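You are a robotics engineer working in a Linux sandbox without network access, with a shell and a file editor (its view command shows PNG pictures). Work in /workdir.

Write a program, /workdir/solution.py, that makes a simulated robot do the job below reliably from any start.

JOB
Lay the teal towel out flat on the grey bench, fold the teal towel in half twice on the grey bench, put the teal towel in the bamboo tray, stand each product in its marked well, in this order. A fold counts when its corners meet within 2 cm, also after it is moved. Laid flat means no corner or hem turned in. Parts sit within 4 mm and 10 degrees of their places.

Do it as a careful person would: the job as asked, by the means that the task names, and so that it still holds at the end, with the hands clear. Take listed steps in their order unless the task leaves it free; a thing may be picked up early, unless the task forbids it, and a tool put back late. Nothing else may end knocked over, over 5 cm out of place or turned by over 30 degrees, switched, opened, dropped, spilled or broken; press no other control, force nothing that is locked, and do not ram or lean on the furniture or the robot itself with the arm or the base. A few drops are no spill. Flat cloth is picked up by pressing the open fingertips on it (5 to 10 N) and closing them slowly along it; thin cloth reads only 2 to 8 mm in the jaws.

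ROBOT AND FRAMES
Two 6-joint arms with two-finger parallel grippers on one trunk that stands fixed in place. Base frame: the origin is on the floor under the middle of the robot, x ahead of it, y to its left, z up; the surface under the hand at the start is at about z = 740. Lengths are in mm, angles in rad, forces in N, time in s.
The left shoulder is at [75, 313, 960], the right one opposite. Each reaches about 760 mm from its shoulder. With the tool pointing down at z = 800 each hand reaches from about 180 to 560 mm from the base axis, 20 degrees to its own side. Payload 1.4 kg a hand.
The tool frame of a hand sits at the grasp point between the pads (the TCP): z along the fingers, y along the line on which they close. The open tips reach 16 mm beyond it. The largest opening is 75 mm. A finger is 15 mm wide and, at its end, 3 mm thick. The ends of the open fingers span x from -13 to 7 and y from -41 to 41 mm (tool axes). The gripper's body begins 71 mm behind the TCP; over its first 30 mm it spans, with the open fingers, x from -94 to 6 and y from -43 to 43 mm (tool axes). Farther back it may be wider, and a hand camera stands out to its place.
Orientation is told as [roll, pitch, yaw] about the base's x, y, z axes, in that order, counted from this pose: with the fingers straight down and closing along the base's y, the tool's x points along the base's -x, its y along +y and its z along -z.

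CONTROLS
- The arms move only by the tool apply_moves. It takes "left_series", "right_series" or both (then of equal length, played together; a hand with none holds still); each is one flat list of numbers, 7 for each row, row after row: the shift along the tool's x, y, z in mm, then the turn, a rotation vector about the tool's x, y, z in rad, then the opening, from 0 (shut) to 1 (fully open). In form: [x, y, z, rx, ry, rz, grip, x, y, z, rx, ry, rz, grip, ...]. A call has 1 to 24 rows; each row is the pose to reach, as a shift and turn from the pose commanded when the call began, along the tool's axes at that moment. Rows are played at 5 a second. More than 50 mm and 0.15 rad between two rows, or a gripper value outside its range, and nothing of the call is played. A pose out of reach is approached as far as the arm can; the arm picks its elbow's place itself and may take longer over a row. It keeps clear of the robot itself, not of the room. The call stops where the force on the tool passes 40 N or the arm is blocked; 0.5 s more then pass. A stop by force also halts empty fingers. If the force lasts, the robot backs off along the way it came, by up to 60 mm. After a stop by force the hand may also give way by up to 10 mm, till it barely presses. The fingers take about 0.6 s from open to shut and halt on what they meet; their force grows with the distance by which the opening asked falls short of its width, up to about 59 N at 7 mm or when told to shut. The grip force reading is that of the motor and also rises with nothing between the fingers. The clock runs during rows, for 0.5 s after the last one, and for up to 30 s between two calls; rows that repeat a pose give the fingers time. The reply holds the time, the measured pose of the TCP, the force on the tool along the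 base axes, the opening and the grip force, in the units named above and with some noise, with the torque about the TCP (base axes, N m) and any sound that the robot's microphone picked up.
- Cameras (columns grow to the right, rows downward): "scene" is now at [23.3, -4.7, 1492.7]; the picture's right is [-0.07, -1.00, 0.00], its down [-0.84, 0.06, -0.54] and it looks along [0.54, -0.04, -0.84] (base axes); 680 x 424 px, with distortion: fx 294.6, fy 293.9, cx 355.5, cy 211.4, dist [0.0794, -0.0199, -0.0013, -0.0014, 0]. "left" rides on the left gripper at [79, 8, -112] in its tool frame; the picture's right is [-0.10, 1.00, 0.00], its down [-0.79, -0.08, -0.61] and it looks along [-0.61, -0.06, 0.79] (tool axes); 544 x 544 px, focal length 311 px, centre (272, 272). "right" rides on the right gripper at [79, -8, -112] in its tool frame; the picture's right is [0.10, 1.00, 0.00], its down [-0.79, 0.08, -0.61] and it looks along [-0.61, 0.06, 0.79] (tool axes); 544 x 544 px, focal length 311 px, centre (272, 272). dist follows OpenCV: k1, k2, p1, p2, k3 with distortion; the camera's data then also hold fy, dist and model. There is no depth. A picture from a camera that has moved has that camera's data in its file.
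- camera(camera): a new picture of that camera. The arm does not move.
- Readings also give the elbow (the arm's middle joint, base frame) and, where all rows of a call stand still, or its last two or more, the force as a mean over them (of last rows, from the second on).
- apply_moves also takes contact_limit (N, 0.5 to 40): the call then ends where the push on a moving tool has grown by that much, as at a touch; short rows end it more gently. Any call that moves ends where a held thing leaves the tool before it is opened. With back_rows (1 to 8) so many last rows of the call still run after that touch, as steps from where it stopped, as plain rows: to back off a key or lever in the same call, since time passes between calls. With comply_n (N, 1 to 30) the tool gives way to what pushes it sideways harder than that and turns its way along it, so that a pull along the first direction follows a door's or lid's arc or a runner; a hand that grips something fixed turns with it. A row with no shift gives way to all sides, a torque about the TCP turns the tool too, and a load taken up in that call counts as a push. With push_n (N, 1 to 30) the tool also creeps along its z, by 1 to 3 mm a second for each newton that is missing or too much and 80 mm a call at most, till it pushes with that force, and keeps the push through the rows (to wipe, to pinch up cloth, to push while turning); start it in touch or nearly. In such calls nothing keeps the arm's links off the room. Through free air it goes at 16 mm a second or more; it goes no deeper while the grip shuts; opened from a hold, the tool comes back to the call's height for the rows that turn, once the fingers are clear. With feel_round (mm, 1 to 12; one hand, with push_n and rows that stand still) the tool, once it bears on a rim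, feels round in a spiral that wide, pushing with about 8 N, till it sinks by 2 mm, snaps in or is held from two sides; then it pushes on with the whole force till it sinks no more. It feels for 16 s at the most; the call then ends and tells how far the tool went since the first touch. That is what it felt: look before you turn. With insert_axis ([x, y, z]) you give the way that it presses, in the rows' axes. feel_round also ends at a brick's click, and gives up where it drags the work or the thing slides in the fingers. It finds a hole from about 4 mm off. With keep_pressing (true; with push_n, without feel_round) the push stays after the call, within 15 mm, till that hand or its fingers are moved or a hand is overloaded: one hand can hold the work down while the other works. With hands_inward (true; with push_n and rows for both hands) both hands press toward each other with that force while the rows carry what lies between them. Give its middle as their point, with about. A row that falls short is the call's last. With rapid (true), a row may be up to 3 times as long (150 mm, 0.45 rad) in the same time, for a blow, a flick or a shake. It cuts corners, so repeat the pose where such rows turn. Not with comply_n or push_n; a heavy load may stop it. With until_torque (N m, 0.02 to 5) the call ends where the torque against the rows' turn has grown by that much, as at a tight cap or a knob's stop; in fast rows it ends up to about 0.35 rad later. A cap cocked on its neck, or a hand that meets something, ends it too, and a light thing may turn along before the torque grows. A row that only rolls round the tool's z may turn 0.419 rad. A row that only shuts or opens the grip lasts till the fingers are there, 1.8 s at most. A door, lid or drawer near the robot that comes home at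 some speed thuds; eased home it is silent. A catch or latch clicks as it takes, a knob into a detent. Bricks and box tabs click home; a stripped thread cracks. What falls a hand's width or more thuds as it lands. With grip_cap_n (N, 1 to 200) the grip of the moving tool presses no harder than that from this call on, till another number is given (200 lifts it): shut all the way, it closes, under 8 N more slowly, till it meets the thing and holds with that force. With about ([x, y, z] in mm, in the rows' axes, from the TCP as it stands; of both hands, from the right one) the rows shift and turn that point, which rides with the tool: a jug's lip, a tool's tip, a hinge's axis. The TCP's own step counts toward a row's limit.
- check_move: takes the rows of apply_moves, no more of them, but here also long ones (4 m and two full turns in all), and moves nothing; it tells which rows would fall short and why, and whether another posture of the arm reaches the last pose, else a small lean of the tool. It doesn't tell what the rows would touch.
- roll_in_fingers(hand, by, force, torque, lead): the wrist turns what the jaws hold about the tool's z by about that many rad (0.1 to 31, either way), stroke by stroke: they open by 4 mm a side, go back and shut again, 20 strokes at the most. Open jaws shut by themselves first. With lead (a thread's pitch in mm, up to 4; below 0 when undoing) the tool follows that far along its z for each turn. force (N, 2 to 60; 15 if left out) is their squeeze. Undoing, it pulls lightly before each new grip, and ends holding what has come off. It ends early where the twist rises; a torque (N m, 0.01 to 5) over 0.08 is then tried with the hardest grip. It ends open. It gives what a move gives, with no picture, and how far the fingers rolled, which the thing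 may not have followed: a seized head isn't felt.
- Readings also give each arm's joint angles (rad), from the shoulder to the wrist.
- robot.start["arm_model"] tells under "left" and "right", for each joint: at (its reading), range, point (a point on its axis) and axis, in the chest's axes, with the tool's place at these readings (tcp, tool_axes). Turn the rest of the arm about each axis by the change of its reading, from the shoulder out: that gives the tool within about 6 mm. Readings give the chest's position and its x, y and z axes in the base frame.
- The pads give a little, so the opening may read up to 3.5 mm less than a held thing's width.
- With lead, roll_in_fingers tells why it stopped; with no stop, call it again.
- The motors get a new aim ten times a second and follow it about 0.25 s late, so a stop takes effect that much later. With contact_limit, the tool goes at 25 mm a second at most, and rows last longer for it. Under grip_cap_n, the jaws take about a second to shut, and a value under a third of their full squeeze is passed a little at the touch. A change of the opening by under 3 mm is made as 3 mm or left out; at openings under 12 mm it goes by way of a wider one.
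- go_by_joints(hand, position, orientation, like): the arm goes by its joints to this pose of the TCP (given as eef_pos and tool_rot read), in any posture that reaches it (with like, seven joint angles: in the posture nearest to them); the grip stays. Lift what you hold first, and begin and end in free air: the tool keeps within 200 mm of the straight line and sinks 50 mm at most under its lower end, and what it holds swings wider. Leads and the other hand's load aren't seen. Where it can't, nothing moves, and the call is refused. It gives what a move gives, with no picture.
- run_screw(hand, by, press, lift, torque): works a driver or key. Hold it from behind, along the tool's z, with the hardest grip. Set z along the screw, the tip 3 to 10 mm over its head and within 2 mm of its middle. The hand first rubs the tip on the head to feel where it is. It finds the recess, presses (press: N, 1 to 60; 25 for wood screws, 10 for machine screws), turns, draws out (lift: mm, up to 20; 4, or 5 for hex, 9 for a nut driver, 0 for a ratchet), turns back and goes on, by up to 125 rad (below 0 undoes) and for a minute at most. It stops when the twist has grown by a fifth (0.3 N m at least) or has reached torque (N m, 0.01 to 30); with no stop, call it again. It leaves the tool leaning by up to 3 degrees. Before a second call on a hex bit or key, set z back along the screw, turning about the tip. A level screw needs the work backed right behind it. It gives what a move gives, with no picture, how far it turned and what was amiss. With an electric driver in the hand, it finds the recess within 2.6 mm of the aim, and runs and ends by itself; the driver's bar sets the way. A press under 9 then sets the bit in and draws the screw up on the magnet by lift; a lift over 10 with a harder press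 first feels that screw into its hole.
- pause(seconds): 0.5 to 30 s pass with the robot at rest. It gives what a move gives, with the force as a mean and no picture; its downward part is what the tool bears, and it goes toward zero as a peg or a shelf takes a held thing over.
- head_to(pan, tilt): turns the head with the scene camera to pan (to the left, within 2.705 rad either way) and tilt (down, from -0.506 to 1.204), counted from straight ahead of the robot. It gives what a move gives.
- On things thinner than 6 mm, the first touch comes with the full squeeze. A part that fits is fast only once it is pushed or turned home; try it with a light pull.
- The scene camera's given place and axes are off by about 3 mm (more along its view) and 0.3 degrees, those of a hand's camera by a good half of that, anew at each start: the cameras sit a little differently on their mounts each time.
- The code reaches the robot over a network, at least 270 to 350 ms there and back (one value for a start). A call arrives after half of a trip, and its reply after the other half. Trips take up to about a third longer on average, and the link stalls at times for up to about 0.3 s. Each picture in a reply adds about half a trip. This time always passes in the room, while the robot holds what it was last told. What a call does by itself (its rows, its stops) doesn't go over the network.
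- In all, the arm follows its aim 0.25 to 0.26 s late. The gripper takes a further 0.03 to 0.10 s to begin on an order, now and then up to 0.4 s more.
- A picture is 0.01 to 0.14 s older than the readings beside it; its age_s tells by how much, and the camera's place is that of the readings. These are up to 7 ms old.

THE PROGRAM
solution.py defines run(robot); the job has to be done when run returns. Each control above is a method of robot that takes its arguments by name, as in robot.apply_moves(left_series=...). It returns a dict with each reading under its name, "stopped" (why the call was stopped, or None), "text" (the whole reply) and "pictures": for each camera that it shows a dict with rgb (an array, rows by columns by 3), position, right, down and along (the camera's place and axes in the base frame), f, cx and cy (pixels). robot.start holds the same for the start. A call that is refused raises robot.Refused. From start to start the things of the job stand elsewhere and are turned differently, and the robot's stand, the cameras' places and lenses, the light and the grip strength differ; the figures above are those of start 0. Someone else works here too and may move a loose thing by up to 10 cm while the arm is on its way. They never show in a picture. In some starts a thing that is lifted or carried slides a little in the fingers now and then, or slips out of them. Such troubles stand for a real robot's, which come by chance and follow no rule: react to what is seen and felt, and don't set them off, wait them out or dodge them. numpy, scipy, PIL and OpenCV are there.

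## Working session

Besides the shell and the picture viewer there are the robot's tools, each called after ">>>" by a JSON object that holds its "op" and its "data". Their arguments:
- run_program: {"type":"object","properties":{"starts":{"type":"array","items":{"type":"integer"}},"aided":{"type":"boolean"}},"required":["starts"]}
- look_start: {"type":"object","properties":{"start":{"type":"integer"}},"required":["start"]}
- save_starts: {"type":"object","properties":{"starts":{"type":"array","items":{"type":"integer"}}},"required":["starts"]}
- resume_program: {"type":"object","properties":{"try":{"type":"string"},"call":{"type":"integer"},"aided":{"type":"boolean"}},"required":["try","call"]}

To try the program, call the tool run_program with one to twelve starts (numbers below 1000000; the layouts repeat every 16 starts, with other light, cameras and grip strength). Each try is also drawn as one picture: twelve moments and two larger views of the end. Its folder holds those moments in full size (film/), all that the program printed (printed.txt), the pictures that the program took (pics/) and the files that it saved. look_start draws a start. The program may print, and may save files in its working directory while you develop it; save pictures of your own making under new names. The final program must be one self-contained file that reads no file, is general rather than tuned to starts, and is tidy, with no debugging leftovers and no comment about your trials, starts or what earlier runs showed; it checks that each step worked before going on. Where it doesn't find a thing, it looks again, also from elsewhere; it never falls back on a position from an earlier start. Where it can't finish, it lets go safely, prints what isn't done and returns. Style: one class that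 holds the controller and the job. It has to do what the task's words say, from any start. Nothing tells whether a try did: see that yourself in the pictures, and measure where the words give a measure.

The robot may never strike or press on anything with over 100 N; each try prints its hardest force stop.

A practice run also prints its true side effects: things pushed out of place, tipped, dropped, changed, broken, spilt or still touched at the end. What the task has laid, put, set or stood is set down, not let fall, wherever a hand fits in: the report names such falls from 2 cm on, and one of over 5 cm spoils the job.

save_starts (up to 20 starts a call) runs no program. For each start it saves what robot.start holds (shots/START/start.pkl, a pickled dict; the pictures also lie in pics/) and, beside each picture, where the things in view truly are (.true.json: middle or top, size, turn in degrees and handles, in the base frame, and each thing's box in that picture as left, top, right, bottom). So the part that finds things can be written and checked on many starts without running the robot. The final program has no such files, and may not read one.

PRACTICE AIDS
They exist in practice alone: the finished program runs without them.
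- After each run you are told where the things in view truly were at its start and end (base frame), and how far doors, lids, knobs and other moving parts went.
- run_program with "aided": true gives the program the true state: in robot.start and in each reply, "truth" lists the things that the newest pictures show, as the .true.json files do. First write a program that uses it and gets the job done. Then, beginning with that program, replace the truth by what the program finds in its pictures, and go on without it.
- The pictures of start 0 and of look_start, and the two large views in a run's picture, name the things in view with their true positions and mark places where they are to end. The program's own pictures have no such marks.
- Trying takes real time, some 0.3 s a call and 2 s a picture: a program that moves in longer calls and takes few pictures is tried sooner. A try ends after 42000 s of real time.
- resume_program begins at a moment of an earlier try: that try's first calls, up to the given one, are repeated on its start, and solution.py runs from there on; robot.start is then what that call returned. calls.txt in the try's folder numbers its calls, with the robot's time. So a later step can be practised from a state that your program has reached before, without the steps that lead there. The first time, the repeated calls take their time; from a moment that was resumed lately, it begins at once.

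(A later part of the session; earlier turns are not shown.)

>>> {"op": "resume_program", "data": {"try": "114_start355", "call": 78}}

```text
start 355: the program crashed; ended at 815 s after 247 calls; force stops 0; side effects: none; picture: runs/115_start355/film.png
truly, at the start (base frame, mm): teal towel middle [404.0, 1.0, 758.0], its own corners [[280.0, -23.0, 743.0], [403.0, -98.0, 743.0], [526.0, -28.0, 743.0], [370.0, 110.0, 743.0]], 35% lying open; grey bench top [600.0, -55.0, 740.0], turned -90.0 degrees; facial tray top [434.0, -433.0, 745.0], turned -121.0 degrees; facial caddy middle [641.0, 126.0, 750.0], turned -130.0 degrees; small cleanser bottle middle [475.0, 276.0, 792.0], turned -84.0 degrees; small toner bottle middle [482.0, 208.0, 788.0], turned -84.0 degrees; small serum bottle middle [467.0, 343.0, 781.0], turned -84.0 degrees; small mask jar middle [415.0, 201.0, 769.0], turned -84.0 degrees; small cream jar middle [399.0, 336.0, 768.0], turned -84.0 degrees; small eye gel vial middle [407.0, 268.0, 776.0], turned -84.0 degrees; goods board middle [441.0, 272.0, 744.0], turned -84.0 degrees; bamboo tray middle [434.0, -433.0, 751.0], turned -121.0 degrees
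truly, at the end (base frame, mm): teal towel middle [448.0, -411.0, 758.0], its own corners [[538.0, -376.0, 748.0], [543.0, -370.0, 755.0], [550.0, -373.0, 761.0], [545.0, -378.0, 766.0]], 27% lying open; grey bench top [600.0, -55.0, 740.0], turned -90.0 degrees; facial tray top [434.0, -433.0, 745.0], turned -121.0 degrees; facial caddy middle [641.0, 126.0, 750.0], turned -130.0 degrees; small cleanser bottle middle [475.0, 276.0, 792.0], turned -84.0 degrees; small toner bottle middle [482.0, 208.0, 788.0], turned -84.0 degrees; small serum bottle middle [467.0, 343.0, 781.0], turned -84.0 degrees; small mask jar middle [415.0, 201.0, 769.0], turned -84.0 degrees; small cream jar middle [399.0, 336.0, 768.0], turned -84.0 degrees; small eye gel vial middle [407.0, 268.0, 776.0], turned -84.0 degrees; bamboo tray middle [434.0, -433.0, 751.0], turned -121.0 degrees; goods board middle [441.0, 272.0, 744.0], turned -84.0 degrees
pinch 239 20 {'right': 0.0}
pinch 261 46 {'right': 7.5}
pinch 277 39 {'right': 8.6}
pinch 293 32 {'right': 7.8}
pinch 333 25 {'right': 6.2}
unfolded 345
pinch 361 42 {'left': 5.5, 'right': 6.0}
pinch 396 42 {'left': 4.4, 'right': 3.4}
pinch 439 42 {'right': 4.4}
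pinch 474 44 {'left': 8.3}
pinch 513 42 {'left': 6.5, 'right': 3.9}
pinch 549 42 {'left': 4.2, 'right': 3.9}
pinch 602 42 {'right': 4.9, 'left': 4.7}
pinch 671 56 {'right': 7.8, 'left': 6.5}
pinch 768 60 {'right': 8.8}
test cap reached at 815 s
```

```bash
cd /workdir; cp sol_final.py solution.py; python3 -c "
import runpy,pickle,glob
m=runpy.run_path('solution.py'); print('loads', callable(m['run']))"; diff sol_114.py solution.py | grep -c '^>'; grep -n "Capped\|robot\.p(\|robot\.tw\|robot\.gap\|open(\|import time" solution.py; tail -22 solution.py; python3 - <<'E'
import numpy as np
W=[(-64,38.3),(0,38.3),(64,38.3),(-64,-23.9),(0,-23.9),(64,-23.9)]
P={349:((667,263,71),[(612,214),(633,276),(653,334),(670,193),(690,254),(712,315)]),
350:((658,205,89),[(620,141),(621,207),(623,269),(682,141),(683,204),(685,270)]),
351:((665,119,68),[(607,72),(632,134),(654,192),(663,49),(688,108),(712,167)]),
352:((657,210,38),[(584,200),(635,241),(685,278),(622,153),(672,190),(723,232)]),
354:((655,154,75),[(603,102),(620,166),(636,225),(662,87),(679,147),(696,211)]),
356:((646,180,170),[(703,133),(640,144),(576,154),(714,194),(651,204),(587,216)]),
357:((677,196,147),[(710,127),(657,164),(604,199),(744,181),(691,215),(638,251)]),
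358:((656,152,155),[(699,90),(641,119),(582,143),(724,148),(667,173),(609,200)]),
359:((676,228,-130),[(747,254),(707,204),(664,155),(699,294),(658,243),(618,195)]),
360:((671,268,-168),[(742,246),(680,230),(618,217),(729,304),(666,290),(603,279)])}
for s,((x,y,t),ps) in P.items():
    t=np.radians(t);R=np.array([[np.cos(t),-np.sin(t)],[np.sin(t),np.cos(t)]])
    print(s,'%.1f'%max(np.linalg.norm(np.array(p)-(R@w+(x,y))) for p,w in zip(ps,W)),end='; ')
E
```

```text
loads True
3
            self.set_down(self.taken_at)
        self.lay_down([{hand: (at_height(self.tips(hand), CLOTH + 10), self.aim(hand)[1])
                        for hand in HANDS if self.holds(hand)}])

    def run(self):
        left_to_do = ["fold the towel and put it in the tray", "stand the products in their wells"]
        try:
            self.calibrate()
            neat = self.do_towel()
            left_to_do[:1] = [] if neat else ["make the towel's corners meet within 2 cm"]
            self.stand_products()
            left_to_do.pop()
            self.park()
        except (Unfinished, self.robot.Refused, ArithmeticError, LookupError, ValueError) as trouble:
            print("Stopped:", trouble)
            with suppress(self.robot.Refused):
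                self.stop_safely()
        print("Not done: " + "; ".join(left_to_do) if left_to_do else "Done.")


def run(robot):
    Job(robot).run()
349 2.4; 350 2.4; 351 2.6; 352 2.0; 354 2.9; 356 1.9; 357 2.0; 358 2.1; 359 1.8; 360 2.2; 
```

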